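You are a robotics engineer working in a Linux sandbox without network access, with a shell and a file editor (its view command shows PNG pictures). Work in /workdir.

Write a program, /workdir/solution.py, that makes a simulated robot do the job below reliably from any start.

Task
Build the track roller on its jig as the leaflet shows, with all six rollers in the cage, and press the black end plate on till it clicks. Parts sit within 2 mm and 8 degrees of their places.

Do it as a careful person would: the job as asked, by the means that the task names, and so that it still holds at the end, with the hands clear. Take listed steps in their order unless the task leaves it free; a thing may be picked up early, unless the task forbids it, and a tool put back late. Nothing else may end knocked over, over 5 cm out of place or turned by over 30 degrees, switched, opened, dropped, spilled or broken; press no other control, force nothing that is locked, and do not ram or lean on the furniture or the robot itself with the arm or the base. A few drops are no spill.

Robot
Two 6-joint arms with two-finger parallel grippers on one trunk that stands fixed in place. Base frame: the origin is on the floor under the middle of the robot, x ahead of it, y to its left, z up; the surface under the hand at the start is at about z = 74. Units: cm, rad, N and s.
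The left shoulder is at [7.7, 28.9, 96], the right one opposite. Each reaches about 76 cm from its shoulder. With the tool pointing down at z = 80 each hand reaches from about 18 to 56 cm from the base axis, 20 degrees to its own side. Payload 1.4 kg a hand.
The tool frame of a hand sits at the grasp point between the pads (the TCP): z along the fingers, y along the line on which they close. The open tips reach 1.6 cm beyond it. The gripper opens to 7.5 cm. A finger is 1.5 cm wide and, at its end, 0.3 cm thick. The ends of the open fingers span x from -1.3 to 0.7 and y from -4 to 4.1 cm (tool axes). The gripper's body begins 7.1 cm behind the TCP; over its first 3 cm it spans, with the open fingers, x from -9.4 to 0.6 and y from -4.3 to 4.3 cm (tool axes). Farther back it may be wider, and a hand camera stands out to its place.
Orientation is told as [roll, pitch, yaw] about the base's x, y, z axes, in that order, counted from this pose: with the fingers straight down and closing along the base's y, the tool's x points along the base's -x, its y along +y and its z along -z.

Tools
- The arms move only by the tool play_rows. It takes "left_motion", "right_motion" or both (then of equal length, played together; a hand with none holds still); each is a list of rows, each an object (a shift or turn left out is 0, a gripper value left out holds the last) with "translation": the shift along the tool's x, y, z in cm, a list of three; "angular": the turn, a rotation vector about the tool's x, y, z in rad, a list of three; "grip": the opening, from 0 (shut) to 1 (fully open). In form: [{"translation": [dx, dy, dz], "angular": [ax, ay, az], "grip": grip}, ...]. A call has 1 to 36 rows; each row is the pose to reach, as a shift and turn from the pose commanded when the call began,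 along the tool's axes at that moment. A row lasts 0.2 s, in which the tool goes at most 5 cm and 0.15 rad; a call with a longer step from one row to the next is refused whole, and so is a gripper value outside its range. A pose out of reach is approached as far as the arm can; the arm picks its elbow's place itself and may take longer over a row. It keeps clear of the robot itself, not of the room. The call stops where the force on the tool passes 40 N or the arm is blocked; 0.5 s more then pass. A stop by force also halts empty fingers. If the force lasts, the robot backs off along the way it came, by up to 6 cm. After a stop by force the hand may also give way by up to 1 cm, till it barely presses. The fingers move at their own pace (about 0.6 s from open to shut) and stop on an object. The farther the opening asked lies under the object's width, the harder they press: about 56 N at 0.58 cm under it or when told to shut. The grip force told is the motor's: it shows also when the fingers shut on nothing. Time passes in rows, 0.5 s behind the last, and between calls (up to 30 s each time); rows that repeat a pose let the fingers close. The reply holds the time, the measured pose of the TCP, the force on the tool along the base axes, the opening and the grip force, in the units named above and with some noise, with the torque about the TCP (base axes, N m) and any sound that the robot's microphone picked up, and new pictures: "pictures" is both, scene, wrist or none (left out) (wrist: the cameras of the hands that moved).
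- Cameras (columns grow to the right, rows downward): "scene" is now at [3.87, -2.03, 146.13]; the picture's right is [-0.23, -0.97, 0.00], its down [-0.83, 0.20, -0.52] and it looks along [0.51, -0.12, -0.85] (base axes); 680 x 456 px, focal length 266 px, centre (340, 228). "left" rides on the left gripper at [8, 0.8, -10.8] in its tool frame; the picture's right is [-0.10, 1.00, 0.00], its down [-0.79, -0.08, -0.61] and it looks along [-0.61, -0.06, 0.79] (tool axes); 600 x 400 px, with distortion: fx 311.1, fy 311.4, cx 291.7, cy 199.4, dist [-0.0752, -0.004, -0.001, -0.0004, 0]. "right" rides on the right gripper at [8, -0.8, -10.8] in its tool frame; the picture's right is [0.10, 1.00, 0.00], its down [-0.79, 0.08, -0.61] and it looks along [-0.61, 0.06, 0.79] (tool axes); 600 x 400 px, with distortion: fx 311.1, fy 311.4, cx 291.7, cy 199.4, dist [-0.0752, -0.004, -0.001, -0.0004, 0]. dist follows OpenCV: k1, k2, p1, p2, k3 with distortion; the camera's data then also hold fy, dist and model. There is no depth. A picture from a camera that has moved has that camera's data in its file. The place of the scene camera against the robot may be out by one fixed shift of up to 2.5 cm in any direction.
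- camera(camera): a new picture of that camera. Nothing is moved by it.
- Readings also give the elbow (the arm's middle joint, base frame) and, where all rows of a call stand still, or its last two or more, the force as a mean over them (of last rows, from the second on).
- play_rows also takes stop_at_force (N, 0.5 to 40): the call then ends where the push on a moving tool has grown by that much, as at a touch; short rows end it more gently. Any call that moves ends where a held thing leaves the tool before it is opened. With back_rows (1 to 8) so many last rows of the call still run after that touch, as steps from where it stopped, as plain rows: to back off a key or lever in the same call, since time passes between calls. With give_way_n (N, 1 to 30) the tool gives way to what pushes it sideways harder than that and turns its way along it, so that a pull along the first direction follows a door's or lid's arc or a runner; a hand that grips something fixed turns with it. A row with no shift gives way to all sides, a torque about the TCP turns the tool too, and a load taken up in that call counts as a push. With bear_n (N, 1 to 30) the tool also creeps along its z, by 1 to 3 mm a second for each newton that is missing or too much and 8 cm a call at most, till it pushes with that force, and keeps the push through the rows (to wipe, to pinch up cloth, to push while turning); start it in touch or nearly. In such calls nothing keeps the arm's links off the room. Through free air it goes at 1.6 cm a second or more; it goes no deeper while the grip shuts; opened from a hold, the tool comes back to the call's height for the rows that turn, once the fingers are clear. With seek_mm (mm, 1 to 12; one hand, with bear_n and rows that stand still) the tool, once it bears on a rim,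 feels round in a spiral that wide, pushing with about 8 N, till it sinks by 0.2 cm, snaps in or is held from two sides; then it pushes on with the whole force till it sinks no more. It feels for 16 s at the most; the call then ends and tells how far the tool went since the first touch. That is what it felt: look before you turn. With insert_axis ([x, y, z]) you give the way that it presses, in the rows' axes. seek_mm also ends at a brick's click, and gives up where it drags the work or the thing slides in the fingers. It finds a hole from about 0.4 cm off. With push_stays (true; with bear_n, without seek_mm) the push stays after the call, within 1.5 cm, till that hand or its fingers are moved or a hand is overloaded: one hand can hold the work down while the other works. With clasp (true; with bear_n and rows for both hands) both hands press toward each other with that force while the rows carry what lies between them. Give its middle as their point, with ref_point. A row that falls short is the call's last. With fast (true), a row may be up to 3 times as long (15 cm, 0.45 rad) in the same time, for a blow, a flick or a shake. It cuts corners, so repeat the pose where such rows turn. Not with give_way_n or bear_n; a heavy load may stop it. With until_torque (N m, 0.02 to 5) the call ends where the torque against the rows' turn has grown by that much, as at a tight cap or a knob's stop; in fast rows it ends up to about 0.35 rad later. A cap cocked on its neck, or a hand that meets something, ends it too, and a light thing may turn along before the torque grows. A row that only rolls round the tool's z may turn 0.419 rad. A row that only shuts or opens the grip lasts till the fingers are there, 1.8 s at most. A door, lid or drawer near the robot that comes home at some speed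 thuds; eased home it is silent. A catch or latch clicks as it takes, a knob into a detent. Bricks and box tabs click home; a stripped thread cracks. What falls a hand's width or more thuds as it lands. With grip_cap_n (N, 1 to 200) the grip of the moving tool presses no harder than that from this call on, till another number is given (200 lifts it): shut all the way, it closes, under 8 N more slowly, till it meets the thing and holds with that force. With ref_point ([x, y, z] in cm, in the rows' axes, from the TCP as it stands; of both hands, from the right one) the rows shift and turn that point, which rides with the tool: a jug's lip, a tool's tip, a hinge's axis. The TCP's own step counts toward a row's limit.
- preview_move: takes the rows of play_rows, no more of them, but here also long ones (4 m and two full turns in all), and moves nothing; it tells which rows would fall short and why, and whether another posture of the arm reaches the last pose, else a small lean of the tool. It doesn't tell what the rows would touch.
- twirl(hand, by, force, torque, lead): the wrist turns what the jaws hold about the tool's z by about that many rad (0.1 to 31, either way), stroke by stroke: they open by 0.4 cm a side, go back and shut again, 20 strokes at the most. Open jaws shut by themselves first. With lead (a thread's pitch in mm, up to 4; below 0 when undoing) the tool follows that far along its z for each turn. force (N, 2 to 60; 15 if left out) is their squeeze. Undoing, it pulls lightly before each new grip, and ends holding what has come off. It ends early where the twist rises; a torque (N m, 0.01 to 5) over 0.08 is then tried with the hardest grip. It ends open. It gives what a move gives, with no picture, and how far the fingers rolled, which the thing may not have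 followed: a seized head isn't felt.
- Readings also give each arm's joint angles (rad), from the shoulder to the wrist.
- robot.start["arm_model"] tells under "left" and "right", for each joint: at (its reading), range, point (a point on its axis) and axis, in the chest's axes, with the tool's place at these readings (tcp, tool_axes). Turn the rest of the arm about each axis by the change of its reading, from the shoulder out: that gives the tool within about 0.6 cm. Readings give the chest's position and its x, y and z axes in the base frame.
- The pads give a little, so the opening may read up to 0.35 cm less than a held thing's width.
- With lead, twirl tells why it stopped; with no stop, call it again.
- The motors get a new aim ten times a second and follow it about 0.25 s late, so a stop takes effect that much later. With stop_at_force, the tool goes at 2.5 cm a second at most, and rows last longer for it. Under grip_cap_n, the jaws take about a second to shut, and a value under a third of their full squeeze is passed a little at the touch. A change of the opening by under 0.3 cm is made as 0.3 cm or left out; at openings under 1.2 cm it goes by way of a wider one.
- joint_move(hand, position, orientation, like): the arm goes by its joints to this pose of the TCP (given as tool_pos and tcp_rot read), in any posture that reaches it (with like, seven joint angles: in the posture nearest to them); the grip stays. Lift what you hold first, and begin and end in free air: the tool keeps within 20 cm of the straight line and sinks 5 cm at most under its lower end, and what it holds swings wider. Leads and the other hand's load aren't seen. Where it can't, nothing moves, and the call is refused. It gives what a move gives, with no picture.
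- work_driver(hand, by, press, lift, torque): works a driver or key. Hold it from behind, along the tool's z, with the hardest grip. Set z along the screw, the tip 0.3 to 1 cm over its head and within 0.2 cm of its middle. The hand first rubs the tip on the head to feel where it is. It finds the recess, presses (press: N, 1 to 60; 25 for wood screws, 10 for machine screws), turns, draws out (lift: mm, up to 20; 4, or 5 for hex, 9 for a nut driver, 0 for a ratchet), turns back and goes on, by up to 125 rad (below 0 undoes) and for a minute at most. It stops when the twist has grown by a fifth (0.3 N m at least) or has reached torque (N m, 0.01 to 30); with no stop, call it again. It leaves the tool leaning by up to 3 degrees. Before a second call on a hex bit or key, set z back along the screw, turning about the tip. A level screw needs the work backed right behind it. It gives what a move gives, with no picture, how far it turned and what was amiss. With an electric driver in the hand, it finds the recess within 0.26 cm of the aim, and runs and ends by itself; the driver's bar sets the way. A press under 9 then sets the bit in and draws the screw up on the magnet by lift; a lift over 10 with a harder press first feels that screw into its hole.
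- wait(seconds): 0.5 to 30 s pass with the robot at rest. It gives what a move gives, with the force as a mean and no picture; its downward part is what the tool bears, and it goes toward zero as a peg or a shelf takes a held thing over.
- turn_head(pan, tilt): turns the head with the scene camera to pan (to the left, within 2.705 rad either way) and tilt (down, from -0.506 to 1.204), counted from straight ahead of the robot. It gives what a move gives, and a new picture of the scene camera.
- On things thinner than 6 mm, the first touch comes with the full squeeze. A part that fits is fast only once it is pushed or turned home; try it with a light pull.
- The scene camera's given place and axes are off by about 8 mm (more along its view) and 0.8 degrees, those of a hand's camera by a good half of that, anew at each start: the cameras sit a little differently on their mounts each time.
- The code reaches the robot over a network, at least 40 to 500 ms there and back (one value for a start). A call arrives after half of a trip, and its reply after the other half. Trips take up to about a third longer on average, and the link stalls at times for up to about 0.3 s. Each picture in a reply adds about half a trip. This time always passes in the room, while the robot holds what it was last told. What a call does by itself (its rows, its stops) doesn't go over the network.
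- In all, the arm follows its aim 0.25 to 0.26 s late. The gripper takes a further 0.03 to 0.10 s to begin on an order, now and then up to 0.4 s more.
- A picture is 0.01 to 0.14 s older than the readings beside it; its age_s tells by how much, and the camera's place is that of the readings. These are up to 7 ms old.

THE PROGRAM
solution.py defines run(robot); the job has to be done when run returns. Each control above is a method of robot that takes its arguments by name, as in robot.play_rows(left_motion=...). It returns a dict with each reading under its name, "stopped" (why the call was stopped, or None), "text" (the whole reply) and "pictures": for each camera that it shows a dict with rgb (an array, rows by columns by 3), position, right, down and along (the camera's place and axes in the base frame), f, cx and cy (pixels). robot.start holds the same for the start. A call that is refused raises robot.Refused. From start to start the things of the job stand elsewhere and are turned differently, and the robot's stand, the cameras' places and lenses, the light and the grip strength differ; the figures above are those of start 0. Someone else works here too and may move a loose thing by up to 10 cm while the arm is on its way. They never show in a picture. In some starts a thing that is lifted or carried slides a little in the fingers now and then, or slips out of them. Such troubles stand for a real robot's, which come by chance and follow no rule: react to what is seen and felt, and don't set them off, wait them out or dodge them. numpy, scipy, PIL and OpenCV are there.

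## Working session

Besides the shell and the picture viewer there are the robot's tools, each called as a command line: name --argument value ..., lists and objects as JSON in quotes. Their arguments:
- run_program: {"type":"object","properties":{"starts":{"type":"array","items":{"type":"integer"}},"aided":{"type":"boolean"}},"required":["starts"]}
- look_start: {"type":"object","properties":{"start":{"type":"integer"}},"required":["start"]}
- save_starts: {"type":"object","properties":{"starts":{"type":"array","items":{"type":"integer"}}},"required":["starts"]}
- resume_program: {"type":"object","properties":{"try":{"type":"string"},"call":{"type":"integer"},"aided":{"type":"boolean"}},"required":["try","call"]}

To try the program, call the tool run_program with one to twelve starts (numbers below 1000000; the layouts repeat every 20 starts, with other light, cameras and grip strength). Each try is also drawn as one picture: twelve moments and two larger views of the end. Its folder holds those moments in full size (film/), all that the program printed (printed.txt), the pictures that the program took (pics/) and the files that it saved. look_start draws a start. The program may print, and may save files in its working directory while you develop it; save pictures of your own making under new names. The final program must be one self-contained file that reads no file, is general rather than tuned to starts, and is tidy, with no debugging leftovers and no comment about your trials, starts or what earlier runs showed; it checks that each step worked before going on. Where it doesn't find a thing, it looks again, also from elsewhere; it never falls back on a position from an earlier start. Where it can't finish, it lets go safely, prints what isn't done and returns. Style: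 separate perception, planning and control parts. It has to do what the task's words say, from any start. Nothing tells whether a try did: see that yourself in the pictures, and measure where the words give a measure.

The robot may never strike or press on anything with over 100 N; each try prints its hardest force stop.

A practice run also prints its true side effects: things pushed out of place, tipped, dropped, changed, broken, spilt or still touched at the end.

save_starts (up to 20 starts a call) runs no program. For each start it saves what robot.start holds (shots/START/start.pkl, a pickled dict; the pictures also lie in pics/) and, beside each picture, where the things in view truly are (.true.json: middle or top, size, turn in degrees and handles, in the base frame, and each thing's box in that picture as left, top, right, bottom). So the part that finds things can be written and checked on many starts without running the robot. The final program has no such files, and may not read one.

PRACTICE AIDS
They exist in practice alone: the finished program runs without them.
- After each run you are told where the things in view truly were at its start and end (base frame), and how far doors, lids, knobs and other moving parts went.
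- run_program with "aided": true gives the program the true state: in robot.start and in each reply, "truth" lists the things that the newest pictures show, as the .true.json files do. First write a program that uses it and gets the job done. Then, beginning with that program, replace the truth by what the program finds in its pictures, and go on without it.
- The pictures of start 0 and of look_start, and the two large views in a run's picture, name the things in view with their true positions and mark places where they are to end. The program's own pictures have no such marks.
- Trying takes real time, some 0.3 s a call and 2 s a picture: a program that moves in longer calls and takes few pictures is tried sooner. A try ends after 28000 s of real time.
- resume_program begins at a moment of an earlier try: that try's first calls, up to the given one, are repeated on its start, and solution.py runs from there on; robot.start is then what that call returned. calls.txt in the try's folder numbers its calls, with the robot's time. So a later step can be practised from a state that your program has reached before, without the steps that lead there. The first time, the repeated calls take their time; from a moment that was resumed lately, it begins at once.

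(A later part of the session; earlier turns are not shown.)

```bash
cd /workdir; cat src/e2_close.py src/e3_astray.py
```

```text
# ======================================================================================
# Perception: close looks
# ======================================================================================

LEAST_SUPPORT = {RACE: 0.45, CAGE: 0.35, TYRE: 0.35, ROLLER: 0.3, END_PLATE: 0.6}
LEAST_SUPPORT_ON_JIG = {RACE: 0.5, CAGE: 0.45, TYRE: 0.52, ROLLER: 0.4, END_PLATE: 0.6}


def bodies(things, drift=np.eye(4)):
    return [tubes(drift @ thing.pose, thing.kind.body) for thing in things]


def fit_part(view, kind, guess, spread, reach=0.0, heights=(0.0,), blockers=()):
    fitter = OutlineFitter(view, kind.outline, kind.core, blockers)
    return fitter.fit(guess, spread, reach, heights, (3, 2, 2, 2))


def locate(view, kind, guess, blockers=(), turns=(0.0,)):
    """Fits a part that stands near guess, starting from each of the turns."""
    spread = [0.8, 0.8, 0.01, 0.003, 0.003, 0.1 if kind is CAGE else 1e-4]
    fit = max((fit_part(view, kind, guess @ turn(2, angle), spread, 0.8, blockers=blockers)
               for angle in turns), key=lambda fit: fit.support)
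    dbg('locate', kind.name, fit.support, fit.seen, 10 * step_between(guess, fit.pose)[:3], fits=[(kind.name, fit.pose)]) #dbg
    return Fit(upright(place_of(fit.pose), heading_of(fit.pose)), fit.support, fit.seen)


def shows_part(fit, kind, share=1.0):
    return fit.support > share * LEAST_SUPPORT[kind] and fit.seen > 0.3


def round_top(view, channel, roller, radii=(0.1, 0.25, 0.36)):
    """A channel's values on circles at the height of a roller's top."""
    points = np.multiply.outer(radii, spoke(np.arange(24) * np.pi / 12)) + ROLLER.height * Z
    return view.sample(channel, view.pixels(carry(roller, points)))


def has_plain_top(view, roller, steel):
    """Whether there is an even face of steel where the roller's top would be."""
    light, steel = (round_top(view, channel, roller) for channel in (view.light, steel))
    return light.std() < 0.15 * (light.mean() + 0.2) and steel.mean() > 0.75


def stands_alone(view, roller):
    return round_top(view, view.mirror, roller, (0.75, 0.88)).mean() < 0.42


def without_bolts(view, jig):
    """The view with no metal at the jig's bolts, so that a roller beside one stands alone."""
    view, mirror = copy(view), view.mirror.copy()
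    for bolt in carry(jig, WASHERS) * (X + Y) + (PLATE_TOP + ROLLER.height) * Z:
        rim = view.pixels(bolt + 0.8 * spoke(np.arange(16) * np.pi / 8))
        if view.shows(rim).all():
            cv2.fillConvexPoly(mirror, np.rint(rim).astype(np.int32), 0)
    view.mirror = mirror
    return view


def recognise(view, bench, thing, reach):
    """The part, exactly placed, if the view shows it within reach of where it was; or None."""
    kind, view = thing.part, without_bolts(view, bench.jig)
    above = TopView([view], thing.foot, reach + 5, 0.1 if kind is ROLLER else 0.2)
    scores = above.likeness(kind)
    if kind is ROLLER:
        scores = np.maximum(scores, above.lone_disc(thing.foot[2] - TABLE + kind.height))
    peaks = above.peaks(kind, scores * (apart(above.grid.xy, thing.foot) < reach), 0.4)
    dbg('recognise', kind.name, thing.foot, thing.score, [(p.score, p.foot - thing.foot) for p in peaks]) #dbg
    if not peaks:
        return None
    best = min(peaks, key=lambda peak: apart(peak.foot, thing.foot) - 3 * peak.score)
    foot = bench.ground(best.foot)
    fallen = spot_fallen_roller(view, foot) if kind is ROLLER else None
    if fallen is not None and off_bolts(bench.jig, place_of(fallen)) > 1.1:
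        return Thing(FALLEN_ROLLER, fallen, sure=True)
    fit = locate(view, kind, upright(foot), bodies(bench.built) + [tubes(bench.jig, JIG_BODY)],
                 np.radians([0, 15, 30, -15] if kind is CAGE else [0]))
    if kind is ROLLER and not (has_plain_top(view, fit.pose, view.mirror)
                               and stands_alone(view, fit.pose)
                               and off_bolts(bench.jig, place_of(fit.pose)) > 0.9):
        return None
    return Thing(kind, fit.pose, sure=True) if shows_part(fit, kind) else None


def relocate(view, bench, thing):
    """A known part's pose in the terms of the view, or None if it has gone. Where the view
    can't tell, the pose stands."""
    top = thing.foot + thing.kind.height * Z
    if not in_sight(view, top[None], view.blockers[1:] + bodies(bench.built))[0]:
        return thing.pose
    if thing.kind is FALLEN_ROLLER:
        pose = spot_fallen_roller(view, thing.foot)
        if pose is not None and apart(place_of(pose), thing.foot) < 0.8:
            return pose @ turn(2, np.pi * ((invert(thing.pose) @ pose)[0, 0] < 0))
        spine = carry(thing.pose, np.linspace(-0.7 * X, 0.7 * X, 8) + ROLLER.radius * Z)
        return thing.pose if view.sample(view.mirror, view.pixels(spine)).mean() > 0.5 else None
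    fit = locate(view, thing.kind, thing.pose, bodies(bench.built))
    return fit.pose if shows_part(fit, thing.kind, 0.75) else None


def triangulate(view, seen, known):
    """A part seen at a slant lies somewhere along the line of sight: where that passes closest
    to the point at which the part is known to stand."""
    sight = unit(carry(seen, Z) - view.eye)
    return shift((known - place_of(seen)) @ sight * sight) @ seen


def sight_jig(view, bench, blockers=()):
    """How the jig shows in a close view; None if it doesn't."""
    fit = OutlineFitter(view, jig_outline, JIG_BODY, bodies(bench.built) + list(blockers)).fit(
        bench.jig, [0.25, 0.25, 0.2, 0.01, 0.01, 0.01], 0.5, windows=(4, 3, 2, 2))
    dbg(fits=[('jig', fit.pose)]) #dbg
    if fit.seen > 0.3: dbg('jig', fit.support, fit.seen, step_between(bench.jig, fit.pose) * [10, 10, 10, 57, 57, 57]) #dbg
    return fit if fit.support > 0.55 and fit.seen > 0.3 else None


def sight_load(view, kind, guess, loose, blockers=()):
    """The held part's pose, or None if it doesn't show. It is looked for close to guess first.
    loose: it may have slid between the fingers."""
    small, spin = kind is ROLLER, 0.03 if kind is CAGE else 1e-4
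    snug = [0.15, 0.06, 0.02, 0.004, 0.004, spin]
    slid = [0.3, 0.04, 0.15, 0.006, 0.01 if small else 0.03, spin]
    shifted = [guess @ swivel(kind.grip_height * Z, turn(1, swing)) @ shift(height * Z)
               for swing, height in product((-0.12, 0, 0.12), (-0.4, 0, 0.4))]
    for starts, spread, reach, share in (([guess], slid if loose else snug, 0.25, 1.0),
                                         ([guess] if small else shifted, slid, 0.7, 1.25)):
        fit = max((fit_part(view, kind, start, spread, reach, blockers=blockers)
                   for start in starts),
                  key=lambda fit: fit.support)
        dbg('load', fit.support, fit.seen, step_between(guess, fit.pose) * [10, 10, 10, 57, 57, 57], reach, fits=[(kind.name, fit.pose)]) #dbg
        if (shows_part(fit, kind, share)
                and (not small or round_top(view, view.mirror, fit.pose).mean() > 0.65)):
            return fit.pose
    return None


def sight_tyre(view, jig, blockers):
    """How far the seated tyre lies off the jig's axis."""
    seat = jig @ shift(TYRE.seat * Z)
    fit = fit_part(view, TYRE, seat, [0.1, 0.1, 0.01, 0.002, 0.002, 1e-4], 0.2, blockers=blockers)
    dbg('gap', fit.support, 10 * (place_of(fit.pose) - place_of(seat)), fits=[('tyre', fit.pose)]) #dbg
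    return (place_of(fit.pose) - place_of(seat)) * shows_part(fit, TYRE)


def cage_turn(start, end):
    """The least angle that turns a cage's pockets from one pose to the other."""
    return wrap(heading_of(invert(start) @ end), np.pi / 3)


def sight_cage(view, jig, bench, blockers=()):
    """By what angle the cage in the tyre has turned; 0 if the view doesn't tell."""
    drift, fits = jig @ invert(bench.jig), []
    around = [thing for thing in bench.built if thing.kind is not CAGE]
    for angle in np.radians(np.arange(-24, 31, 6)):
        turned = drift @ swivel(bench.axis, turn(2, angle))
        hiding = bodies(around, turned) + list(blockers)
        fitter = OutlineFitter(view, prong_tips_outline, (), hiding)
        fits.append(fitter.fit(turned @ bench.cage.pose, [0.05, 0.05, 0.01, 0.002, 0.002, 0.1],
                               windows=(3, 2, 2)))
    fit = max(fits, key=lambda fit: fit.support * min(fit.seen, 0.7))
    angle = cage_turn(drift @ bench.cage.pose, fit.pose)
    dbg('turned', fit.support, fit.seen, 57.3 * angle) #dbg
    return angle if fit.support > 0.62 and fit.seen > 0.6 else 0.0


def sight_work(view, bench, kind, seats):
    """The part that a steep view, tied to the jig, shows at or over one of the seats; or None."""
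    spread = [0.1, 0.1, 0.2, 0.03, 0.03, 0.1 if kind is CAGE else 1e-4]
    around = bodies(thing for thing in bench.built if thing.kind is not ROLLER)
    best, found = LEAST_SUPPORT_ON_JIG[kind], None
    for seat in seats:
        for height in np.array([0, 0.6, 1.0]) * (kind.entry - kind.seat):
            fit = fit_part(view, kind, seat @ shift(height * Z), spread, 0.2, blockers=around)
            solid = kind is not ROLLER or has_plain_top(view, fit.pose, view.steel)
            if solid: dbg('work', kind.name, height, fit.support, fit.seen, step_between(seat, fit.pose) * [10, 10, 10, 57, 57, 57]) #dbg
            worth = fit.support - 0.12 * (height > 0)
            if solid and fit.seen > 0.3 and worth > best:
                best, found = worth, Thing(kind, fit.pose, sure=True)
    if found: dbg(fits=[(kind.name, found.pose)]) #dbg
    return found


def is_seated(thing, seats):
    """Whether a part on the jig is down on one of the seats, as near as a view can tell."""
    seat = min(seats, key=lambda seat: apart(place_of(seat), thing.foot))
    turned = thing.kind is CAGE and abs(cage_turn(seat, thing.pose)) > 0.11
    proud = thing.foot[2] - seat[2, 3] > 0.6
    return not (turned or proud or apart(place_of(seat), thing.foot) > 0.35)


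# ======================================================================================
# Perception: parts that have fallen askew
# ======================================================================================


def edge_field(view, bench):
    """At each pixel an edge's clarity (0 to 1), as a complex number turned by twice the
    angle of the edge's normal. The edges of the jig and the work are left out."""
    field = 0
    for channel, faintest in ((np.sqrt(view.light + 0.05), 0.02), (view.hue, 0.06)):
        across, down = (ndimage.gaussian_filter(channel, 0.8, order) for order in ((0, 1), (1, 0)))
        field = field + ((across + 1j * down) / faintest) ** 2
    strength, known = np.abs(field) + 1e-6, np.zeros_like(field)
    cores = [tubes(thing.pose, thing.kind.core) for thing in bench.built]
    cores.append(tubes(bench.jig, JIG_BODY))
    outlines = [(thing.pose, thing.kind.contour) for thing in bench.built]
    for pose, outline in [(bench.jig, jig_outline)] + outlines:
        _, pixels, normals, _ = OutlineFitter(view, outline, (), cores).lay_out(pose)
        for step in range(-3, 4):
            columns, rows = np.rint(pixels + step * normals[:, ::-1] * [1, -1]).astype(int).T
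            known[rows, columns] = (normals @ [1, 1j]) ** 2
    known = 4 * ndimage.gaussian_filter(known, 1.3)
    agreement = (field * known.conj()).real / strength / np.maximum(np.abs(known), 1)
    explained = ramp(agreement, 0.3, 0.7)
    return field / (1 + strength) * strength / ndimage.maximum_filter(strength, 3) * (1 - explained)


class Silhouettes:
    """How a part shows from any angle to its axis. Points are complex numbers about its
    middle, with its axis along the real ones: first those on its edges, then some within."""

    ON_EDGES, WITHIN, STEP = 48, 16, np.radians(3)
    COLOUR = 0.15

    def __init__(self, kind):
        aspects = [self.aspect(kind, angle)
                   for angle in np.arange(self.STEP / 2, np.pi + self.STEP, self.STEP)]
        self.points, self.normals, lengths = (np.array(column, np.complex64)
                                              for column in zip(*aspects))
        self.weights = np.sqrt(lengths.real / lengths.real.mean())

    def aspect(self, kind, angle):
        """The points, their edges' normals (at twice their angles), and the edges' length."""
        frame = shift(kind.height / 2 * Z) @ turn(1, angle)
        eye = carry(frame, 20 * Z)
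        rows = kind.contour(eye)
        rays = rows[:, None, :3] + unit(eye - rows[:, None, :3]) * np.arange(0.05, 7, 0.05)[:, None]
        rows = rows[~tubes(np.eye(4), kind.core)(rays).any(1)]
        points, further = (local @ [-1, 1j, 0] / (1 - local[:, 2] / 20) for local in (
            carry(invert(frame), rows[:, :3] + way) for way in (0, 0.1 * rows[:, 3:6])))
        lengths = np.cumsum(np.abs(further - points))
        shares = (np.arange(self.ON_EDGES) + 0.5) / self.ON_EDGES
        chosen = np.searchsorted(lengths, shares * lengths[-1])
        spots = np.random.default_rng(0).uniform(-1.4, 1.4, (600, 3)) * (X + Y) * kind.radius
        rays = carry(frame, spots[:, None] + np.arange(-3, 3, 0.1)[:, None] * Z)
        within = spots[tubes(np.eye(4), kind.bulk)(rays).any(1)] @ [-1, 1j, 0]
        return (np.r_[points[chosen], np.resize(within, self.WITHIN)],
                -np.exp(2j * np.angle(further - points))[chosen], lengths[-1])

    def scores(self, view, edges, off_colour, middles, axes):
        """How well a view bears out the part with each of the middles and axes. Edges that
        all run one way count for nothing, and the wrong colour takes off up to COLOUR."""
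        ahead = unit(view.eye - middles)
        aspect = (np.arccos(np.clip((ahead * axes).sum(1), -1, 1)) / self.STEP).astype(int)
        side = unit(np.cross(axes, ahead))
        origin, up, right = ((view.pixels(middles + way) @ [1, 1j]).astype(np.complex64)[:, None]
                             for way in (0, np.cross(ahead, side), side))
        pixels = (origin + (up - origin) * self.points[aspect].real
                  + (right - origin) * self.points[aspect].imag)
        columns, rows = (np.clip(part + 0.5, 0, size - 1).astype(np.int32)
                         for part, size in zip((pixels.real, pixels.imag), view.size))
        normals, count = self.normals[aspect] * np.exp(2j * np.angle(up - origin)), self.ON_EDGES
        support = (edges[rows[:, :count], columns[:, :count]] * normals.conj()).real
        return (self.weights[aspect] * (support.mean(1) - np.abs((support * normals).mean(1)))
                - self.COLOUR * off_colour[rows[:, count:], columns[:, count:]].mean(1))


class Rummage:
    """Finds a part that lies at any lean within reach of a point, from several views. Many
    random poses compete and are bettered step by step, while the edges are blurred ever less."""

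    # How many poses go on, the blur in pixels, and the length of their steps.
    ROUNDS = ((6000, 3.0, 0.18), (3000, 2.5, 0.15), (1500, 2.0, 0.12), (800, 1.5, 0.09),
              (400, 1.2, 0.06), (200, 0.8, 0.05), (200, 0.6, 0.03), (200, 0.6, 0.02))

    def __init__(self, views, bench, kind, point, reach):
        self.views, self.bench, self.kind, self.silhouettes = views, bench, kind, Silhouettes(kind)
        self.point, self.reach, self.rng = point, reach, np.random.default_rng(0)
        above = TopView(views, point, reach + 7)
        self.wood_round = partial(above.grid.lookup, above.ring("wood", 0, 3.6, 4.6))
        self.edges, self.off_colours = [], []
        self.found = [thing for thing in bench.obstacles()
                      if kind is ROLLER and thing.part is not ROLLER]
        for view in views:
            shown = np.pad(view.unblocked[2:-2, 2:-2], 2)
            colour = {CAGE: view.brass, ROLLER: view.steel}.get(kind, view.mirror)
            self.edges.append((edge_field(view, bench) * shown).astype(np.complex64))
            self.off_colours.append((1 - colour) * shown + 0.5 * (1 - shown))

    def poses(self, middles, axes):
        """Poses with these middles and axes, whose y is level."""
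        leaning = (turn(2, np.arctan2(axes[:, 1], axes[:, 0]))
                   @ turn(1, np.arccos(np.clip(axes[:, 2], -1, 1))))
        return shift(middles) @ leaning @ shift(-self.kind.height / 2 * Z)

    def guesses(self, count=400000):
        """Middles and axes at which the part could rest on the bench or the work."""
        kind, random = self.kind, self.rng.random
        axes = unit(self.rng.normal(size=(count, 3)))
        middles = (self.point * (X + Y)
                   + self.reach * random((count, 1)) * spoke(2 * np.pi * random(count)))
        lowest = np.max([radius * np.hypot(*axes.T[:2]) - (z - kind.height / 2) * axes[:, 2]
                         for radius, z in kind.corners], axis=0)
        lift = np.where(apart(middles, self.bench.axis) < kind.radius + 2.2,
                        5.2 * random(count), 1.2 * random(count) ** 2)
        return middles + (TABLE + lowest + lift)[:, None] * Z, axes

    def scores(self, middles, axes, edges):
        """The mean score in the views that show the spot, of which there should be two."""
        batches = np.array_split(np.arange(len(middles)), len(middles) // 4000 + 1)
        sights = list(zip(self.views, edges, self.off_colours))
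        scores = np.hstack([[self.silhouettes.scores(*sight, middles[batch], axes[batch])
                             for sight in sights] for batch in batches])
        shown = np.array([view.has_clear(view.pixels(middles)) for view in self.views])
        gains = ((scores + Silhouettes.COLOUR) * shown).sum(0) / np.maximum(shown.sum(0), 2)
        return gains - Silhouettes.COLOUR + self.allowances(middles, axes)

    def allowances(self, middles, axes):
        """A part that has toppled on the bare wood mirrors it and shows faintly, which is made
        up for. Beyond the bay, where other jobs' things lie, a part has to show more clearly."""
        off = np.abs(np.arccos(np.clip(axes[:, 2], -1, 1)) - self.kind.topple)
        toppled = ramp(-off, -0.15, -0.03) * ramp(self.wood_round(middles), 0.5, 0.75)
        return 0.05 * np.where(self.bench.beyond_bay(middles) > 1.5, -1, toppled)

    def penalties(self, middles, axes, play):
        """For reaching into the bench or the work by more than play, and for touching nothing."""
        depths = self.bench.depths(carried(self.poses(middles, axes), self.kind.skin)).max(1)
        return (0.5 * np.maximum(depths - play, 0) + 0.2 * np.maximum(-depths - play - 0.2, 0)
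                + self.ruled_out(middles))

    def ruled_out(self, middles):
        """Where no part can be, something has been found before, or a bolt would pass for
        a roller."""
        bench = self.bench
        spots = [bench.grid.lookup(bench.scenery, middles), ~bench.in_range(middles),
                 (off_bolts(bench.jig, middles) < 0.9) & (self.kind is ROLLER)]
        spots += [apart(middles, thing.middle) < thing.kind.radius for thing in self.found]
        return np.any(spots, axis=0)

    def contest(self):
        middles, axes = self.guesses()
        scale = np.sqrt(max(self.kind.radius, 1.2) / 2.6)
        for count, blur, step in self.ROUNDS:
            edges = [ndimage.gaussian_filter(field, scale * blur) * max(scale * blur, 1) ** 0.7
                     for field in self.edges]
            scores, play = self.scores(middles, axes, edges), 0.15 + 1.7 * step
            best = np.argsort(self.ruled_out(middles) - scores)[:4 * count]
            scores[best] -= self.penalties(middles[best], axes[best], play)
            best = best[np.argsort(-scores[best])[:count]]
            middles, axes, scores = middles[best], axes[best], scores[best]
            for _ in range(16):
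                moved = middles + step * scale * self.rng.normal(size=middles.shape)
                turned = unit(axes + 0.5 * step / scale * self.rng.normal(size=axes.shape))
                trials = self.scores(moved, turned, edges)
                hopeful = trials > scores
                trials[hopeful] -= self.penalties(moved[hopeful], turned[hopeful], play)
                better = trials > scores
                middles[better], axes[better] = moved[better], turned[better]
                scores[better] = trials[better]
        if self.kind in (TYRE, ROLLER):
            axes *= np.sign(axes[:, 2:])
        return Thing(self.kind, self.poses(middles, axes)[scores.argmax()], float(scores.max()))

    def look_alike(self, thing):
        """A large part of another kind that stands where the thing seems to lie, or None."""
        spot = upright(self.bench.ground(thing.middle))
        for kind, view in product(filter(self.bench.missing, PARTS), self.views):
            if kind not in (ROLLER, self.kind):
                other = recognise(view, self.bench, Thing(kind, spot), 2.2)
                if other and not self.ruled_out(other.middle):
                    return other
        return None

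    def best(self):
        """The likeliest thing, apart from those found before."""
        thing = self.contest()
        other = self.look_alike(thing)
        dbg('rummage', self.kind.name, thing.score, thing.middle - self.bench.axis, np.degrees(lean_of(thing.pose)), other and other.kind.name) #dbg
        self.found.append(other or thing)
        return self.best() if other else thing
```

```bash
cd /workdir; cat src/g_arm.py; sed -n 1,260p src/h_job.py
```

```text
# ======================================================================================
# Control: moving the arms
# ======================================================================================


class Mishap(Exception):
    """A step went wrong in a way that another attempt may mend."""


class Arm:
    """Moves one arm along joint paths and makes up for the friction in its joints.

    Each joint is commanded ahead by what it trails, and exact poses are always entered
    from the same side. What is left of the error goes into the believed command.
    """

    TRAIL = np.array([0.004, 0.020, 0.010, 0.008, 0.010, 0.014])
    SIDEWAYS = np.array([1.0, 0, 0, 0, 1.0, 1.0])
    WIND_UP = 0.018
    ROWS_A_CALL = 36

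    def __init__(self, robot, side):
        self.robot, self.side = robot, side
        self.kin = Kinematics(robot.start, side)
        self.grip, self.clicks = 1.0, 0
        self.read(robot.start)
        self.forget_command()

    def read(self, reply):
        tool = shift(reply[self.side + "_tool_pos"])
        tool[:3, :3] = Rotation.from_euler("xyz", reply[self.side + "_tcp_rot"]).as_matrix()
        self.angles = self.kin.angles(tool @ FINGERS_DOWN)
        self.width = float(reply[self.side + "_width"])
        self.clicks += any(sound in str(reply.get("heard")) for sound in ("snap", "click"))
        self.reply = reply

    def forget_command(self):
        """After a stop the command is unknown: take it to be where the arm is."""
        self.command, self.goal = self.angles.copy(), self.angles.copy()
        self.course = np.zeros(6)

    def send(self, steps, **options):
        rows = [{"translation": step[:3].tolist(), "angular": step[3:].tolist(), "grip": self.grip}
                for step in steps]
        try:
            self.read(self.robot.play_rows(**{self.side + "_motion": rows}, **options))
        except self.robot.Refused as refusal:
            self.forget_command()
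            raise Mishap(f"a move was refused: {refusal}") from refusal

    def press(self, force, back):
        """Bears along the fingers till something clicks, then eases the command back till
        the tool has come away by back."""
        clicks = self.clicks
        for _ in range(2):
            self.send(np.zeros((25, 6)), bear_n=force)
            dbg('  bear', self.reply[self.side + '_contact_force'], self.reply[self.side + '_tool_pos'], self.reply.get('heard')) #dbg
            if self.clicks > clicks or self.reply["stopped"]:
                break
        pressed = self.kin.tool(self.angles)
        for _ in range(24):
            self.send(np.outer([0.4, 0.8, 1.2], np.r_[-Z, 0, 0, 0]))
            if step_between(pressed, self.kin.tool(self.angles))[2] < -back:
                break
        dbg('  back', self.reply[self.side + '_contact_force'], self.reply[self.side + '_tool_pos']) #dbg
        self.forget_command()

    def play(self, commands, **options):
        """Plays rows of joint commands. Tells whether they ran to their end."""
        commands = [row for start, end in zip([self.command] + commands, commands)
                    for row in self.rows_between(start, end, 4.4, 0.135)]
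        for first in range(0, len(commands), self.ROWS_A_CALL):
            part = commands[first:first + self.ROWS_A_CALL]
            start = self.kin.tool(self.command)
            steps = [step_between(start, pose) for pose in self.kin.tool(np.array(part))]
            self.send(steps, **options)
            self.command = np.array(part[-1])
            short = ("out of reach" in self.reply["text"]
                     and np.abs(self.angles - self.command).max() > 0.06)
            if self.reply["stopped"] or short:
                self.forget_command()
                return False
        return True

    def rows_between(self, start, end, pace, swing=0.075):
        """Joint rows from start to end, with at most pace cm and swing rad in each."""
        step = step_between(self.kin.tool(start), self.kin.tool(end))
        count = max(np.linalg.norm(step[:3]) / pace, np.linalg.norm(step[3:]) / swing,
                    np.abs(end - start).max() / swing)
        return list(np.linspace(start, end, int(count) + 2)[1:])

    def follow(self, rows, learn=0.0, **options):
        """Goes through joint rows, and makes up for that share of the error at the end."""
        commands, run = [], np.zeros(6)
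        for row in rows:
            move = row - self.goal
            course = np.where(np.abs(move) > 4e-4, np.sign(move), self.course)
            run = np.where(course == self.course, run, 0) + np.abs(move)
            self.goal, self.course = row, course
            commands.append(row + course * self.TRAIL)
        if not self.play(commands + commands[-1:], **options):
            return False
        self.command = self.command + np.where(run > 0.012, self.angles - self.goal, 0) * learn
        return True


class Hand:
    """An arm together with its model: it goes to true poses, grips and looks."""

    def __init__(self, robot, side):
        self.robot, self.side, self.arm = robot, side, Arm(robot, side)
        stated = stated_pose(robot.start["pictures"][side])
        self.model = ArmModel(self.arm.kin, invert(self.arm.kin.tool(self.arm.angles)) @ stated)
        self.rest = np.array([0.95 if side == "left" else -0.95, -0.15, 1.55, 1.6, 0, 0])
        self.load, self.errand = None, self.tool

    @property
    def tool(self):
        return self.model.tool(self.arm.angles)

    @property
    def aim(self):
        return self.model.tool(self.arm.goal)

    def angles(self, tools):
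        return np.clip(self.model.angles(tools), *(self.arm.kin.limits + [0.005, -0.005]).T)

    def picture(self):
        self.arm.play([self.arm.command], pictures="wrist")
        return self.arm.reply["pictures"][self.side], self.arm.angles, self.arm.width

    def view(self, picture=None):
        picture, angles, width = picture or self.picture()
        dbg(pose=self.model.camera(angles), tool=self.model.tool(angles), width=width, load=self.load and (self.load.kind.name, self.load.pose)) #dbg
        return View(picture, self.model.camera(angles),
                    [hand_blocker(self.model.tool(angles), width + 0.1), self.model.in_platform])

    @property
    def holds(self):
        return self.load is not None and self.arm.width > self.load.kind.grip_width - 0.6

    @property
    def carried(self):
        """The held part, where it now is in the room."""
        return Thing(self.load.kind, self.tool @ self.load.pose)

    def follow(self, rows, learn=1.0, **options):
        self.errand = self.model.tool(rows[-1])
        ran = self.arm.follow(rows, learn, **options)
        if self.load and not self.holds:
            raise Mishap(f"the {self.load.kind.name} left the fingers")
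        if not ran:
            reason = self.arm.reply["stopped"] or "out of reach"
            raise Mishap(f"the {self.side} arm was stopped: {reason}")

    def line(self, start, end, pace):
        """Joint rows along the straight line between two sets of angles."""
        first = self.model.tool(start)
        step = step_between(first, self.model.tool(end))
        shares = np.linspace(0, 1, int(np.linalg.norm(step[:3]) / pace) + 2)[1:]
        rows = self.angles(np.array([first @ nudge(share * step) for share in shares]))
        rows += np.outer(shares, end - rows[-1]) + np.outer(1 - shares, start - self.angles(first))
        return list(np.where(Arm.SIDEWAYS, start + np.outer(shares, end - start), rows))

    def above(self, angles, height=RISE):
        """The angles that lift the tool by height, slanting away from the platform if that
        is close. But for this, the joints that move the tool sideways stay as they are."""
        lifted = shift(height * Z) @ self.model.tool(angles)
        out = min(stand_off(self.model, lifted, skin(self.arm.width, self.load)), height)
        return self.angles(shift(out * X) @ lifted) + Arm.SIDEWAYS * (angles - self.angles(lifted))

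    def rise(self, height):
        self.follow(self.line(self.arm.goal, self.above(self.arm.goal, max(height, 0)), 0.6), 0.0)

    def stroke(self, tool, pace=0.35, slant=0 * Z):
        """Goes down to a pose. The joints that move the tool sideways are left alone, but for
        making up the level offset slant."""
        end = self.angles(tool)
        end = np.where(Arm.SIDEWAYS, self.arm.goal + end - self.angles(shift(slant) @ tool), end)
        self.follow(self.line(self.arm.goal, end, pace), 0.0)

    def enter(self, tool, learn=1.0):
        """Comes down to a nearby pose, with each joint arriving from its usual side."""
        end = self.angles(tool)
        top, wind_up = self.above(end), Arm.SIDEWAYS * Arm.WIND_UP
        below = place_of(tool)[2] + RISE - place_of(self.aim)[2]
        start = self.above(self.arm.goal, max(below - 1, 0))
        self.follow(self.line(self.arm.goal, start, 0.8)
                    + self.arm.rows_between(start, top - wind_up, 1.0)
                    + [top - share * wind_up for share in (1, 0.6, 0.25, 0)]
                    + self.line(top, end, 0.4), learn)

    def settle(self, tool, tolerance=0.05):
        """Enters a pose over again until the motors read that the fingertips are there."""
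        for attempt in range(5):
            self.enter(tool, 0.5 if attempt else 1.0)
            off = apart(carry(self.tool, TIP * Z), carry(tool, TIP * Z))
            if off < tolerance * (1 + attempt / 3):
                return

    def open(self, opening):
        self.load = None
        self.move_fingers(opening)

    def move_fingers(self, opening):
        self.arm.grip = opening / FULL_OPENING
        self.arm.play([self.arm.command] * 3)


class Mover:
    """Gets the hands about. One works at a time, while the other is parked."""

    def __init__(self, hands, bench):
        self.hands, self.bench, self.hand = hands, bench, None
        self.planner = Planner(bench, {side: hand.model for side, hand in hands.items()})

    @property
    def side(self):
        return self.hand and self.hand.side

    def use(self, side):
        if side != self.side:
            self.park()
            self.hand = self.hands[side]
        return self.hand

    def park(self):
        if self.hand:
            self.go(self.hand.rest)
            self.hand = None

    def go(self, angles):
        hand = self.hand
        hand.follow(self.planner.route(hand.side, hand.arm.goal, angles, hand.arm.width, hand.load))

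    def approach(self, tool, opening=None):
        """Travels to a pose and comes down into it, with the fingers set to opening if given."""
        self.go(self.hand.above(self.hand.angles(tool)))
        if opening is not None:
            self.hand.open(opening)
        self.hand.enter(tool)

    def poise(self, side, tool, height, opening):
        """Brings a hand down into a pose, after checking on its place from a height above it."""
        hand, above = self.use(side), shift(height * Z) @ tool
        self.approach(above, opening)
        self.look()
        hand.settle(above, 0.08)
        hand.stroke(tool)
        return hand

    def look(self):
        """A view from where the hand is. If it shows the jig, the arm's model learns from it."""
        hand = self.hand
        picture = hand.picture()
        fit = sight_jig(hand.view(picture), self.bench, bodies([hand.carried] if hand.load else []))
        if fit and fit.seen > 0.45 and fit.support > 0.7:
            hand.model.learn(picture[1], self.bench.jig, fit)
        return hand.view(picture)

    def look_at(self, point, reach=0.0, without=None, avoid=()):
        """A steep, close view of a point, not from the places in avoid; None if out of reach."""
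        side, tool = self.planner.viewpoint(point, reach, self.side, without, avoid)
        if side is None:
            return None
        self.use(side)
        self.approach(tool, FULL_OPENING)
        return self.look()


# ======================================================================================
# Control: looking for things
# ======================================================================================


class Stuck(Exception):
    """The job can't go on."""


class Head:
    """The head camera. Its first sight of the jig sets the room's frame."""

    AIMS = ((0.0, 1.1), (0.3, 1.0), (-0.3, 1.0), (0.0, 0.9))

    def __init__(self, robot):
        self.robot, self.error = robot, np.eye(4)

    def view(self, pan, tilt):
        picture = self.robot.turn_head(pan=pan, tilt=tilt)["pictures"]["scene"]
        return View(picture, self.error @ stated_pose(picture))

    def first_look(self):
        """The bench, as the first view that has the jig in it shows it."""
        for aim in self.AIMS:
            view = self.view(*aim)
            seen = find_jig(view)
            if seen is not None:
                seen = seen @ turn(2, np.pi * (seen[0, 0] < 0))
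                jig = upright(np.r_[place_of(seen)[:2], TABLE], heading_of(seen))
                self.error = jig @ invert(seen)
                view.pose = self.error @ view.pose
                return Bench(view, jig)
        raise Stuck("the jig is not to be seen")


class Scout:
    """Finds the parts on the bench, and checks those on the jig."""

    def __init__(self, head, mover):
        self.head, self.mover, self.bench = head, mover, mover.bench
        self.rng = np.random.default_rng(0)

    def tour(self, side, count):
        """Pictures of the jig from all round."""
        hand, pictures = self.mover.use(side), []
        hand.open(FULL_OPENING)
        for tool in self.mover.planner.tour(side, count, self.rng):
            self.mover.approach(tool)
            pictures.append(hand.picture())
        return pictures

    def calibrate(self, side):
        """Learns where a hand truly is from a tour round the jig. Gives the tour's views."""
        hand, jig, pictures = self.mover.hands[side], self.bench.jig, []
        for _ in range(3):
            pictures += self.tour(side, 10)
            mount = find_fingers([picture for picture, _, _ in pictures], hand.model.bare_mount)
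            if mount is not None:
                break
        else:
            raise Stuck(f"the {side} camera doesn't show its fingers")
        hand.model.bare_mount = mount
        for picture in pictures:
            fit = sight_jig_roughly(hand.view(picture), jig, anywhere=not hand.model.sights)
            if fit:
                hand.model.learn(picture[1], jig, fit)
        dbg('calibrated', side, len(hand.model.sights), np.std([step_between(jig, hand.model.camera(q) @ s) for q, s, w in hand.model.sights], 0) * [10, 10, 10, 57, 57, 57]) #dbg
        if len(hand.model.sights) < 5:
            raise Stuck(f"the {side} camera doesn't show the jig")
        return [hand.view(picture) for picture in pictures]

    def examine(self, thing):
        """Looks at a suspected part from close by. Gives the part, or None if it isn't there.
        Beyond the bay, other jobs' things may pass for a roller. And a part that couldn't be
        taken may only seem to stand upright."""
        bench = self.bench
        view = self.mover.look_at(thing.foot + thing.kind.height * Z,
                                  without=thing, avoid=bench.vain_looks(thing))
        bench.forget(thing)
        if view is None:
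            return None
        found = recognise(view, bench, thing, 2.0)
        if found and found.part is ROLLER and bench.beyond_bay(found.foot) > 1.5:
            found = self.pinpoint(found.as_part) and found
        if found and found.kind is not FALLEN_ROLLER and bench.failures_at(found.foot) > 1:
            closer = self.pinpoint(found)
            if closer and lean_of(closer.pose) > 0.3:
                return closer
        if found:
            bench.confirm(found)
        else:
            bench.refuted.append((thing, view.eye))
        bench.review(view, thing.foot)
        return found

    def survey_from_head(self, aims):
        self.mover.park()
        for aim in aims:
            self.bench.survey(TopView([self.head.view(*aim)], (44, 0), 48))

    def searches(self):
        """Searches ever more thoroughly. Yields how good a suspect is then worth a look."""
        yield 0.5
        self.survey_from_head(Head.AIMS[:1])
        yield 0.35
        for point in self.mover.planner.sweep():
            view = self.mover.look_at(point)
            if view:
                self.bench.survey(TopView([view], point, 18))
                yield 0.4
        for side, hand in self.mover.hands.items():
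            self.bench.survey_jig([hand.view(picture) for picture in self.tour(side, 8)])
            yield 0.35
        self.survey_from_head(Head.AIMS[1:3])
        yield from (0.25, 0.15, 0.08)

    def find(self, kind):
        """A loose part of the kind, seen from close by."""
        found = self.trace()
        if found and (found.askew or found.part is kind):
            return found
        for least in self.searches():
            for _ in range(4):
                things = self.bench.likeliest(kind)
                found = things and self.bench.credit(things[0]) > least and self.examine(things[0])
                if found:
                    return found
        axis, further = self.bench.axis, [] if kind is ROLLER else self.mover.planner.sweep()
        for point in sorted(further + [axis], key=partial(apart, axis)):
            found = self.rummage(kind, point)
            if found:
                return found
        raise Stuck(f"no {kind.name} is to be found")

    def trace(self):
        """Looks for the lost part where it left the fingers. Gives it, or None."""
        bench = self.bench
        lost, bench.lost = bench.lost, None
        if lost is None:
            return None
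        if apart(lost.middle, bench.axis) < 6:
            return self.rummage(lost.part, bench.axis)
        return (self.examine(Thing(lost.part, upright(bench.ground(lost.middle))))
                or self.rummage(lost.part, lost.middle))

    def rummage(self, kind, point):
        """A part that lies in whatever way near the point, or None."""
        bench, search = self.bench, self.search_round(kind, point, 7 if kind is ROLLER else 11)
        for _ in range(4 if search else 0):
            guess, found = search.best(), None
            if guess.score < 0.03:
                break
            ground = bench.ground(guess.middle)
            flat = guess.middle[2] - ground[2] < kind.height / 2 + 0.3
            if flat and (kind is ROLLER or lean_of(guess.pose) < 0.3):
                found = self.examine(Thing(kind, upright(ground)))
            if found is None and (kind is ROLLER or guess.askew or not flat):
                found = self.pinpoint(guess)
            if found and bench.failures_at(found.foot) < 3:
                return found
        return None

    def pinpoint(self, guess):
        """The part that close views from all round show about where the guess has it, or None."""
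        search = self.search_round(guess.kind, guess.middle, 1.2)
        found = search and search.best()
        return found if found and found.score > 0.1 else None

    def search_round(self, kind, point, reach):
        views = list(self.views_round(point, 4, reach))
        dbg(search=dict(kind=kind.name, point=point, reach=reach, poses=[v.pose for v in views], jig=self.bench.jig, block=self.bench.block, built=[(t.kind.name, t.pose) for t in self.bench.built])) #dbg
        return Rummage(views, self.bench, kind, point, reach) if views else None

    def views_round(self, point, count, reach=0.0, tied=False):
        """Steep views of a point from different sides, tied to the jig where they show it.
        tied: leave out the others."""
        bench, eyes = self.bench, []
        for _ in range(count):
            view = self.mover.look_at(np.r_[point[:2], TABLE + 5], reach, avoid=eyes)
            if view is None:
                return
            eyes.append(view.eye)
            jig = sight_jig(view, bench)
            if jig:
                view.pose = bench.jig @ invert(jig.pose) @ view.pose
                if not bench.missing(TYRE):
                    bench.turn_cage(sight_cage(view, bench.jig, bench))
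            if jig or not tied:
                yield view

    def inspect(self, kind):
        """The part that is on the jig at or over one of its seats, or None. That a roller
        stands proud has to show in two views."""
        amiss = []
        for view in self.views_round(self.bench.axis, 3, tied=True):
            seats = self.bench.seats(kind)
            found = sight_work(view, self.bench, kind, seats)
```

```bash
cd /workdir; sed -n 260,720p src/h_job.py
```

```text
            found = sight_work(view, self.bench, kind, seats)
            if found and is_seated(found, seats):
                return found
            amiss += [found] if found else []
        twice = [thing for thing in amiss
                 if sum(apart(thing.foot, other.foot) < 0.4 for other in amiss) > 1]
        return next(iter(twice if kind is ROLLER else amiss), None)

    def recount(self):
        """Looks at all rollers again, and strikes out those not seen to be seated."""
        doubtful = [thing for thing in self.bench.built if thing.kind is ROLLER]
        for view in self.views_round(self.bench.axis, 3, tied=True):
            for roller in list(doubtful):
                found = sight_work(view, self.bench, ROLLER, [roller.pose])
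                if found and is_seated(found, [roller.pose]):
                    doubtful.remove(roller)
            if not doubtful:
                break
        self.bench.built = [thing for thing in self.bench.built if thing not in doubtful]
        self.bench.lost = next(iter(doubtful), None)


# ======================================================================================
# Control: handling parts
# ======================================================================================


class Handler:
    """Takes parts, puts them down, fits them on the jig and presses them home."""

    def __init__(self, mover):
        self.mover, self.bench = mover, mover.bench

    @property
    def hand(self):
        return self.mover.hand

    def aim_at(self, thing, tilt):
        """Brings the open fingers over a part, by sight. Gives the pose for gripping it, and
        the fingers' offset from there."""
        hand, kind, known = self.hand, thing.kind, thing.foot
        grasp = grasp_pose(kind, known, heading_of(thing.pose), tilt)
        above = (kind.height - kind.grip_height + 0.9) * way_up(grasp)
        self.mover.approach(shift(above) @ grasp, kind.opening)
        for attempt in range(4):
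            view = hand.view() if attempt else self.mover.look()
            pose = relocate(view, self.bench, thing)
            if pose is None:
                self.bench.failures.append(known)
                raise Mishap(f"the {kind.name} is no longer there")
            thing.pose = triangulate(view, pose, known)
            grasp = grasp_pose(kind, thing.foot, heading_of(thing.pose), tilt)
            dbg('  off', 10 * (place_of(hand.tool) - place_of(grasp) - above)) #dbg
            if apart(place_of(hand.tool), place_of(grasp) + above) < 0.1 + 0.03 * attempt:
                break
            hand.settle(shift(above) @ grasp, 0.07)
        return grasp, above

    def take(self, thing, move):
        """Grips a part, notes how it sits in the fingers, and lifts it."""
        hand, kind, (yaw, tilt) = self.mover.use(move.side), thing.kind, move.take
        dbg('TAKE', kind.name, thing.foot, move.side, round(move.cost, 1), np.degrees(move.take), np.degrees(move.put)) #dbg
        thing.pose = upright(thing.foot, yaw)
        grasp, above = self.aim_at(thing, tilt)
        hand.stroke(grasp, slant=above * (1, 1, 0))
        hand.move_fingers(0)
        dbg('  shut', hand.arm.width, 10 * (place_of(hand.tool) - place_of(grasp))) #dbg
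        if not -0.45 < hand.arm.width - kind.grip_width < 0.25:
            hand.open(kind.opening)
            self.bench.failures.append(thing.foot)
            raise Mishap(f"the fingers missed the {kind.name}")
        hand.load = Thing(kind, invert(hand.tool) @ thing.pose)
        hand.load.pose[1, 3] = 0
        if kind is not FALLEN_ROLLER:
            self.note_load(hand.view(), False)
        self.bench.forget(thing)
        self.bench.lost = None
        hand.rise(kind.height + 0.5)

    def note_load(self, view, loose):
        """Notes how the view shows the held part to sit in the fingers. Tells whether it does."""
        hand = self.hand
        pose = sight_load(view, hand.load.kind, hand.carried.pose, loose, bodies(self.bench.built))
        if pose is not None:
            hand.load.pose = invert(hand.tool) @ pose
        return pose is not None

    def set_down(self, move):
        """Puts the held part on the table, standing it up if the move is meant to."""
        hand, (yaw, tilt) = self.hand, move.put
        kind, spot = hand.load.kind, place_of(move.goal)
        if tilt == move.take[1]:
            tool = upright(spot, yaw) @ invert(hand.load.pose)
        else:
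            kind, tool = ROLLER, righted_pose(move.take[1], spot, yaw, tilt)
        self.mover.approach(shift(1.0 * Z) @ tool)
        hand.stroke(shift(-0.15 * Z) @ tool, 0.2)
        dbg('  down', spot, 10 * (place_of(hand.tool) - place_of(tool))) #dbg
        hand.view() #dbg
        hand.open(kind.opening)
        self.bench.confirm(Thing(kind, upright(spot, yaw), sure=True))
        hand.rise(kind.height + 1.0)

    def rescue(self, thing):
        """Lifts a part from where it lies awkwardly, and puts it on the table. Tells whether
        there is a way to."""
        kind, (side, grasp) = thing.part, self.mover.planner.rescue(thing)
        if side is None:
            return False
        hand = self.mover.poise(side, grasp, kind.radius + 1.0, rescue_opening(kind))
        self.bench.lose(thing)
        hand.view() #dbg
        hand.move_fingers(0)
        dbg('RESCUE', thing.kind.name, side, 'shut', hand.arm.width, 10 * (place_of(hand.tool) - place_of(grasp))) #dbg
        hand.view() #dbg
        if hand.arm.width < 2 * kind.radius - 0.6:
            hand.open(rescue_opening(kind))
            raise Mishap(f"the fingers missed the {thing.kind.name}")
        hand.load = Thing(kind, invert(hand.tool) @ thing.as_part.pose)
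        hand.rise(kind.radius + 2.5)
        self.unload()
        return True

    def shove(self, thing):
        """Pushes a roller out of a tight spot. Tells whether there is a way to."""
        side, stroke = self.mover.planner.shoving(thing)
        if side is None:
            return False
        hand, way = self.mover.poise(side, stroke[0], 2.0, 0), place_of(stroke[1] - stroke[0])
        self.bench.lose(thing, 0.7 * way)
        dbg('SHOVE', thing.kind.name, side, thing.middle - self.bench.axis, way) #dbg
        hand.view() #dbg
        hand.follow(list(hand.angles(shift(np.linspace(0 * Z, way, 25)) @ stroke[0])), 0.0)
        hand.view() #dbg
        hand.rise(3.0)
        return True

    def unload(self):
        """Puts the held part on a free spot, where it may still have to tip onto its foot."""
        hand, kind = self.hand, self.hand.load.kind
        tool = self.mover.planner.unloading(hand.side, hand.load)
        if tool is None:
            raise Stuck(f"there is no room for the {kind.name}")
        self.mover.approach(shift(1.0 * Z) @ tool)
        hand.stroke(shift(-0.1 * Z) @ tool, 0.2)
        self.bench.lost = hand.carried
        dbg('  unload', np.degrees(lean_of(hand.carried.pose)), hand.carried.middle) #dbg
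        hand.view() #dbg
        hand.open(rescue_opening(kind))
        hand.rise(2 * kind.radius + 1.0)

    def align(self, goal, loose):
        """Brings the held part just above the work, by sight. Gives the tool's pose with
        the part at the goal."""
        hand, bench, kind = self.hand, self.bench, self.hand.load.kind
        above = (TABLE + kind.entry + 0.55 - goal[2, 3]) * Z
        margin = 0.9 if kind is ROLLER else 0.3
        self.mover.approach(shift(above + margin * Z) @ goal @ invert(hand.load.pose))
        turned, seen = 0.0, False
        for attempt in range(6):
            view = hand.view() if attempt or not loose else self.mover.look()
            seen |= self.note_load(view, loose and not seen)
            if attempt > 1 and not seen:
                raise Mishap(f"the {kind.name} sits awry in the fingers")
            jig = sight_jig(view, bench, bodies([hand.carried]))
            frame = jig.pose if jig else bench.jig
            if kind is ROLLER:
                turned = sight_cage(view, frame, bench, bodies([hand.carried])) or turned
                tyre = sight_tyre(view, frame, bodies([hand.carried, bench.built[0]]))
                frame = shift((0.4 if jig else 1.0) * tyre) @ frame
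            wanted = frame @ turn(2, turned) @ invert(bench.jig) @ goal
            tool = wanted @ invert(hand.load.pose)
            off = place_of(invert(wanted) @ hand.carried.pose)
            dbg('  off', 10 * off) #dbg
            if attempt and seen and np.hypot(*off[:2]) < 0.04 + 0.015 * attempt:
                break
            hand.settle(shift(frame[:3, :3] @ above) @ tool)
        return tool

    def lower(self, tool):
        """Lowers the held part into the work, a little at a time. Tells whether it went in."""
        hand, kind = self.hand, self.hand.load.kind
        depth = kind.entry - kind.seat - kind.fall
        for height in np.r_[np.arange(depth - 0.7, 0.3, -1.1), 0]:
            hand.stroke(shift(height * Z) @ tool)
            short = place_of(hand.tool) - place_of(tool) - height * Z
            dbg('  in', height, 10 * short, hand.arm.reply[hand.side + '_contact_force']) #dbg
            allowed = 0.5 if height else 0.28 if kind is ROLLER else 0.65
            if short[2] > allowed or np.hypot(*short[:2]) > 0.45:
                return False
        return True

    def feel_height(self):
        """Tells by sight how far a roller that was held up is above the rim. If it rests on
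        the rim, that shows how far along the line of sight it sits in the fingers."""
        hand = self.hand
        view = hand.view()
        self.note_load(view, False)
        jig = sight_jig(view, self.bench, bodies([hand.carried]))
        if jig is None:
            return 0.0
        pose = hand.carried.pose
        foot = place_of(invert(jig.pose) @ pose)
        gap = foot[2] - (ROLLER.entry - 0.04)
        dbg('  felt', 10 * gap, foot) #dbg
        if -0.2 < gap < 0.6:
            sight = carry(pose, ROLLER.height * Z) - view.eye
            hand.load.pose = invert(hand.tool) @ shift(-gap * sight / sight[2]) @ pose
        return gap if np.hypot(*foot[:2]) < TYRE.radius else 0.0

    def let_go(self):
        """Opens the fingers. Tells whether the part is down: a roller that hasn't dropped into
        its pocket is caught again."""
        hand, part = self.hand, self.hand.carried
        self.bench.lost = part
        hand.open(release_opening(part.kind))
        if part.kind is ROLLER:
            hand.rise(0.35)
            hand.move_fingers(0)
            dbg('  caught', hand.arm.width, 10 * (place_of(hand.tool)[2] - TABLE)) #dbg
            if hand.arm.width > ROLLER.grip_width - 0.4:
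                hand.load = Thing(ROLLER, invert(hand.tool) @ part.pose)
        return hand.load is None

    def insert(self, move):
        """Fits the held part on the jig and lets go of it."""
        hand, kind, loose = self.hand, self.hand.load.kind, True
        for offset in ((0, 0), (0, 0), (0.1, 0), (-0.1, 0), (0, 0.12), (0, -0.12)):
            goal = upright(place_of(move.goal), move.put[0]) @ shift([*offset, 0])
            loose = (self.lower(self.align(goal, loose))
                     or kind is ROLLER and self.feel_height() < -0.4)
            if loose and self.let_go():
                hand.rise(3.0)
                return
            hand.rise(TABLE + kind.entry + 1.5 - (hand.aim @ hand.load.pose)[2, 3])
        raise Mishap(f"the {kind.name} doesn't go in")

    def turn_work(self, angle):
        """Turns the race by its neck, and with it all that stands on its flange."""
        side, tool = self.mover.planner.over_work(TYRE.seat + TYRE.height + 0.25,
                                                  self.mover.side, angle)
        if side is None:
            return
        hand = self.mover.poise(side, tool, 1.3, WORK_OPENING)
        hand.move_fingers(0)
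        dbg('TURN', np.degrees(angle), hand.arm.width, 10 * (place_of(hand.tool) - place_of(tool))) #dbg
        hand.follow(list(hand.angles(tool @ turn(2, np.linspace(0, -angle, 12)))), 0.0)
        dbg('  turned', 10 * (place_of(hand.tool) - place_of(tool)), hand.arm.reply[hand.side + '_contact_force']) #dbg
        hand.open(WORK_OPENING)
        self.bench.turn_cage(angle)
        hand.rise(2.5)

    def press(self, force):
        """Presses the end plate down with the fingertips."""
        side, tool = self.mover.planner.over_work(END_PLATE.seat + END_PLATE.height,
                                                  self.mover.side)
        if side is None:
            raise Stuck("the end plate can't be reached from above")
        hand = self.mover.poise(side, tool, 1.3, WORK_OPENING)
        dbg('  touch', 10 * (place_of(hand.tool) - place_of(tool)), hand.arm.reply[hand.side + '_contact_force']) #dbg
        hand.arm.press(force, 2.0)

    def free_hand(self):
        """After a mishap: lifts the hand clear, and puts down what it still holds."""
        hand = self.hand
        if hand is None:
            return
        if hand.load and not hand.holds:
            self.bench.lost, hand.load = hand.carried, None
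        hand.rise(2.5)
        if hand.load:
            self.unload()


# ======================================================================================
# The job
# ======================================================================================


class Job:
    """The leaflet's steps, each checked, and tried again if it went wrong."""

    def __init__(self, robot):
        hands = {side: Hand(robot, side) for side in ("right", "left")}
        for hand in hands.values():
            hand.follow(hand.arm.rows_between(hand.arm.goal, hand.rest, 2.5))
        head = Head(robot)
        self.bench = head.first_look()
        self.mover = Mover(hands, self.bench)
        self.planner = self.mover.planner
        self.scout, self.handler = Scout(head, self.mover), Handler(self.mover)
        self.clicks_before = self.turns_back = 0

    def persist(self, step, *arguments):
        """Repeats a step until it tells that it is done."""
        trouble = None
        for _ in range(12):
            try:
                if trouble:
                    self.handler.free_hand()
                trouble = None
                if step(*arguments):
                    return
            except Mishap as mishap:
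                trouble = mishap
                if self.mover.hand:
                    self.planner.failures[self.mover.side].append(self.mover.hand.errand)
                dbg('MISHAP', mishap) #dbg
        raise Stuck(trouble or "a step keeps on failing")

    def calibrate(self):
        views = [view for side in self.mover.hands for view in self.scout.calibrate(side)[::2]]
        self.bench.survey_jig(views)
        return True

    def put_aside(self, thing, hemmed_in=()):
        """Moves a part to where it is easier to take, and stands it up if it has fallen. If
        no usual grip will do, other remedies take turns."""
        bench, handler = self.bench, self.handler
        failures, move = bench.failures_at(thing.foot), Move(np.inf)
        if thing.askew:
            bench.lost = thing
        elif failures < 4:
            if thing.kind is FALLEN_ROLLER:
                move = self.planner.righting(thing)
            if move.cost > Planner.TOO_COSTLY:
                move = self.planner.relay(thing, self.mover.side)
        if move.side:
            handler.take(thing, move)
            handler.set_down(move)
            return
        bench.failures.append(thing.foot)
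        remedies = [partial(self.make_room, hemmed_in=hemmed_in), handler.rescue, handler.shove]
        first = failures // 2 + thing.as_part.askew
        if not any(remedies[(first + k) % 3](thing) for k in range(3)):
            raise Mishap(f"the {thing.kind.name} is out of reach")

    def make_room(self, thing, hemmed_in):
        """Puts aside the nearest neighbour of a part, but none of those that are hemmed in
        themselves. Tells whether there is one."""
        hemmed_in += (thing,)
        gaps = {other: apart(other.foot, thing.foot) - thing.kind.radius - other.kind.radius
                for other in self.bench.obstacles() if other not in hemmed_in}
        if min(gaps.values(), default=np.inf) > 5:
            return False
        found = self.scout.examine(min(gaps, key=gaps.get))
        if found:
            self.put_aside(found, hemmed_in)
        return True

    def clear_jig(self):
        """Moves away a roller that is in the way of the work. Done when there is none."""
        found = self.scout.trace()
        if found and found.askew:
            self.put_aside(found)
            return False
        for thing in self.bench.loose:
            near = apart(thing.foot, self.bench.axis) < 7.5
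            if near and thing.part is ROLLER and self.bench.credit(thing) > 0.45:
                found = self.scout.examine(thing)
                if found:
                    self.put_aside(found)
                return False
        return True

    def mount(self, kind):
        """Brings a part a step nearer to its seat. Done when it is seen to sit there."""
        bench, thing = self.bench, None
        if bench.lost and apart(bench.lost.middle, bench.axis) < 6:
            thing = self.scout.inspect(kind)
            if thing and is_seated(thing, bench.seats(kind)):
                bench.build_in(thing)
                return True
            if thing:
                bench.confirm(thing)
        thing = thing or self.scout.find(kind)
        move = self.planner.mounting(thing, self.mover.side)
        if move.cost > Planner.TOO_COSTLY:
            self.put_aside(thing)
        else:
            self.handler.take(thing, move)
            self.handler.insert(move)
        return False

    def fill_cage(self):
        """Done when a last look shows a roller in every pocket. A cage that has been nudged
        round is turned back."""
        while self.bench.missing(ROLLER):
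            self.persist(self.mount, ROLLER)
        self.scout.recount()
        if self.bench.missing(ROLLER):
            return False
        angle = cage_turn(self.bench.cage.pose, self.bench.seats(CAGE)[0])
        if abs(angle) < 0.07 or self.turns_back == 3:
            return True
        self.turns_back += 1
        self.handler.turn_work(angle)
        return False

    def press_home(self):
        """Done when the end plate has clicked and is seen in its seat."""
        for _ in range(3):
            self.handler.press(PRESS_FORCE)
            if self.clicks() > self.clicks_before:
                plate = self.scout.inspect(END_PLATE)
                if plate and is_seated(plate, self.bench.seats(END_PLATE)):
                    return True
                raise Stuck("the end plate isn't in its seat")
        raise Stuck("the end plate doesn't click")

    def clicks(self):
        return sum(hand.arm.clicks for hand in self.mover.hands.values())

    def build(self):
        self.persist(self.calibrate)
        self.persist(self.clear_jig)
        for kind in (RACE, CAGE, TYRE):
            self.persist(self.mount, kind)
        self.persist(self.fill_cage)
        self.clicks_before = self.clicks()
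        self.persist(self.mount, END_PLATE)
        self.persist(self.press_home)

    def withdraw(self):
        """Puts down what is held and takes the hands away from the work."""
        self.handler.free_hand()
        self.mover.park()
        return True

    def undone(self):
        missing = [f"{self.bench.missing(kind)} x {kind.name}"
                   for kind in PARTS if self.bench.missing(kind)]
        if missing:
            return "not fitted: " + ", ".join(missing)
        return "the end plate is not pressed home"


def run(robot):
    try:
        job = Job(robot)
    except (Stuck, Mishap) as trouble:
        print(f"Nothing is done: {trouble}.")
        return
    try:
        job.build()
        print("The track roller is built.")
    except Stuck as trouble:
        print(f"Not done: {trouble}; {job.undone()}.")
    try:
        job.persist(job.withdraw)
    except Stuck as trouble:
        print(f"The hands are not clear: {trouble}.")
```

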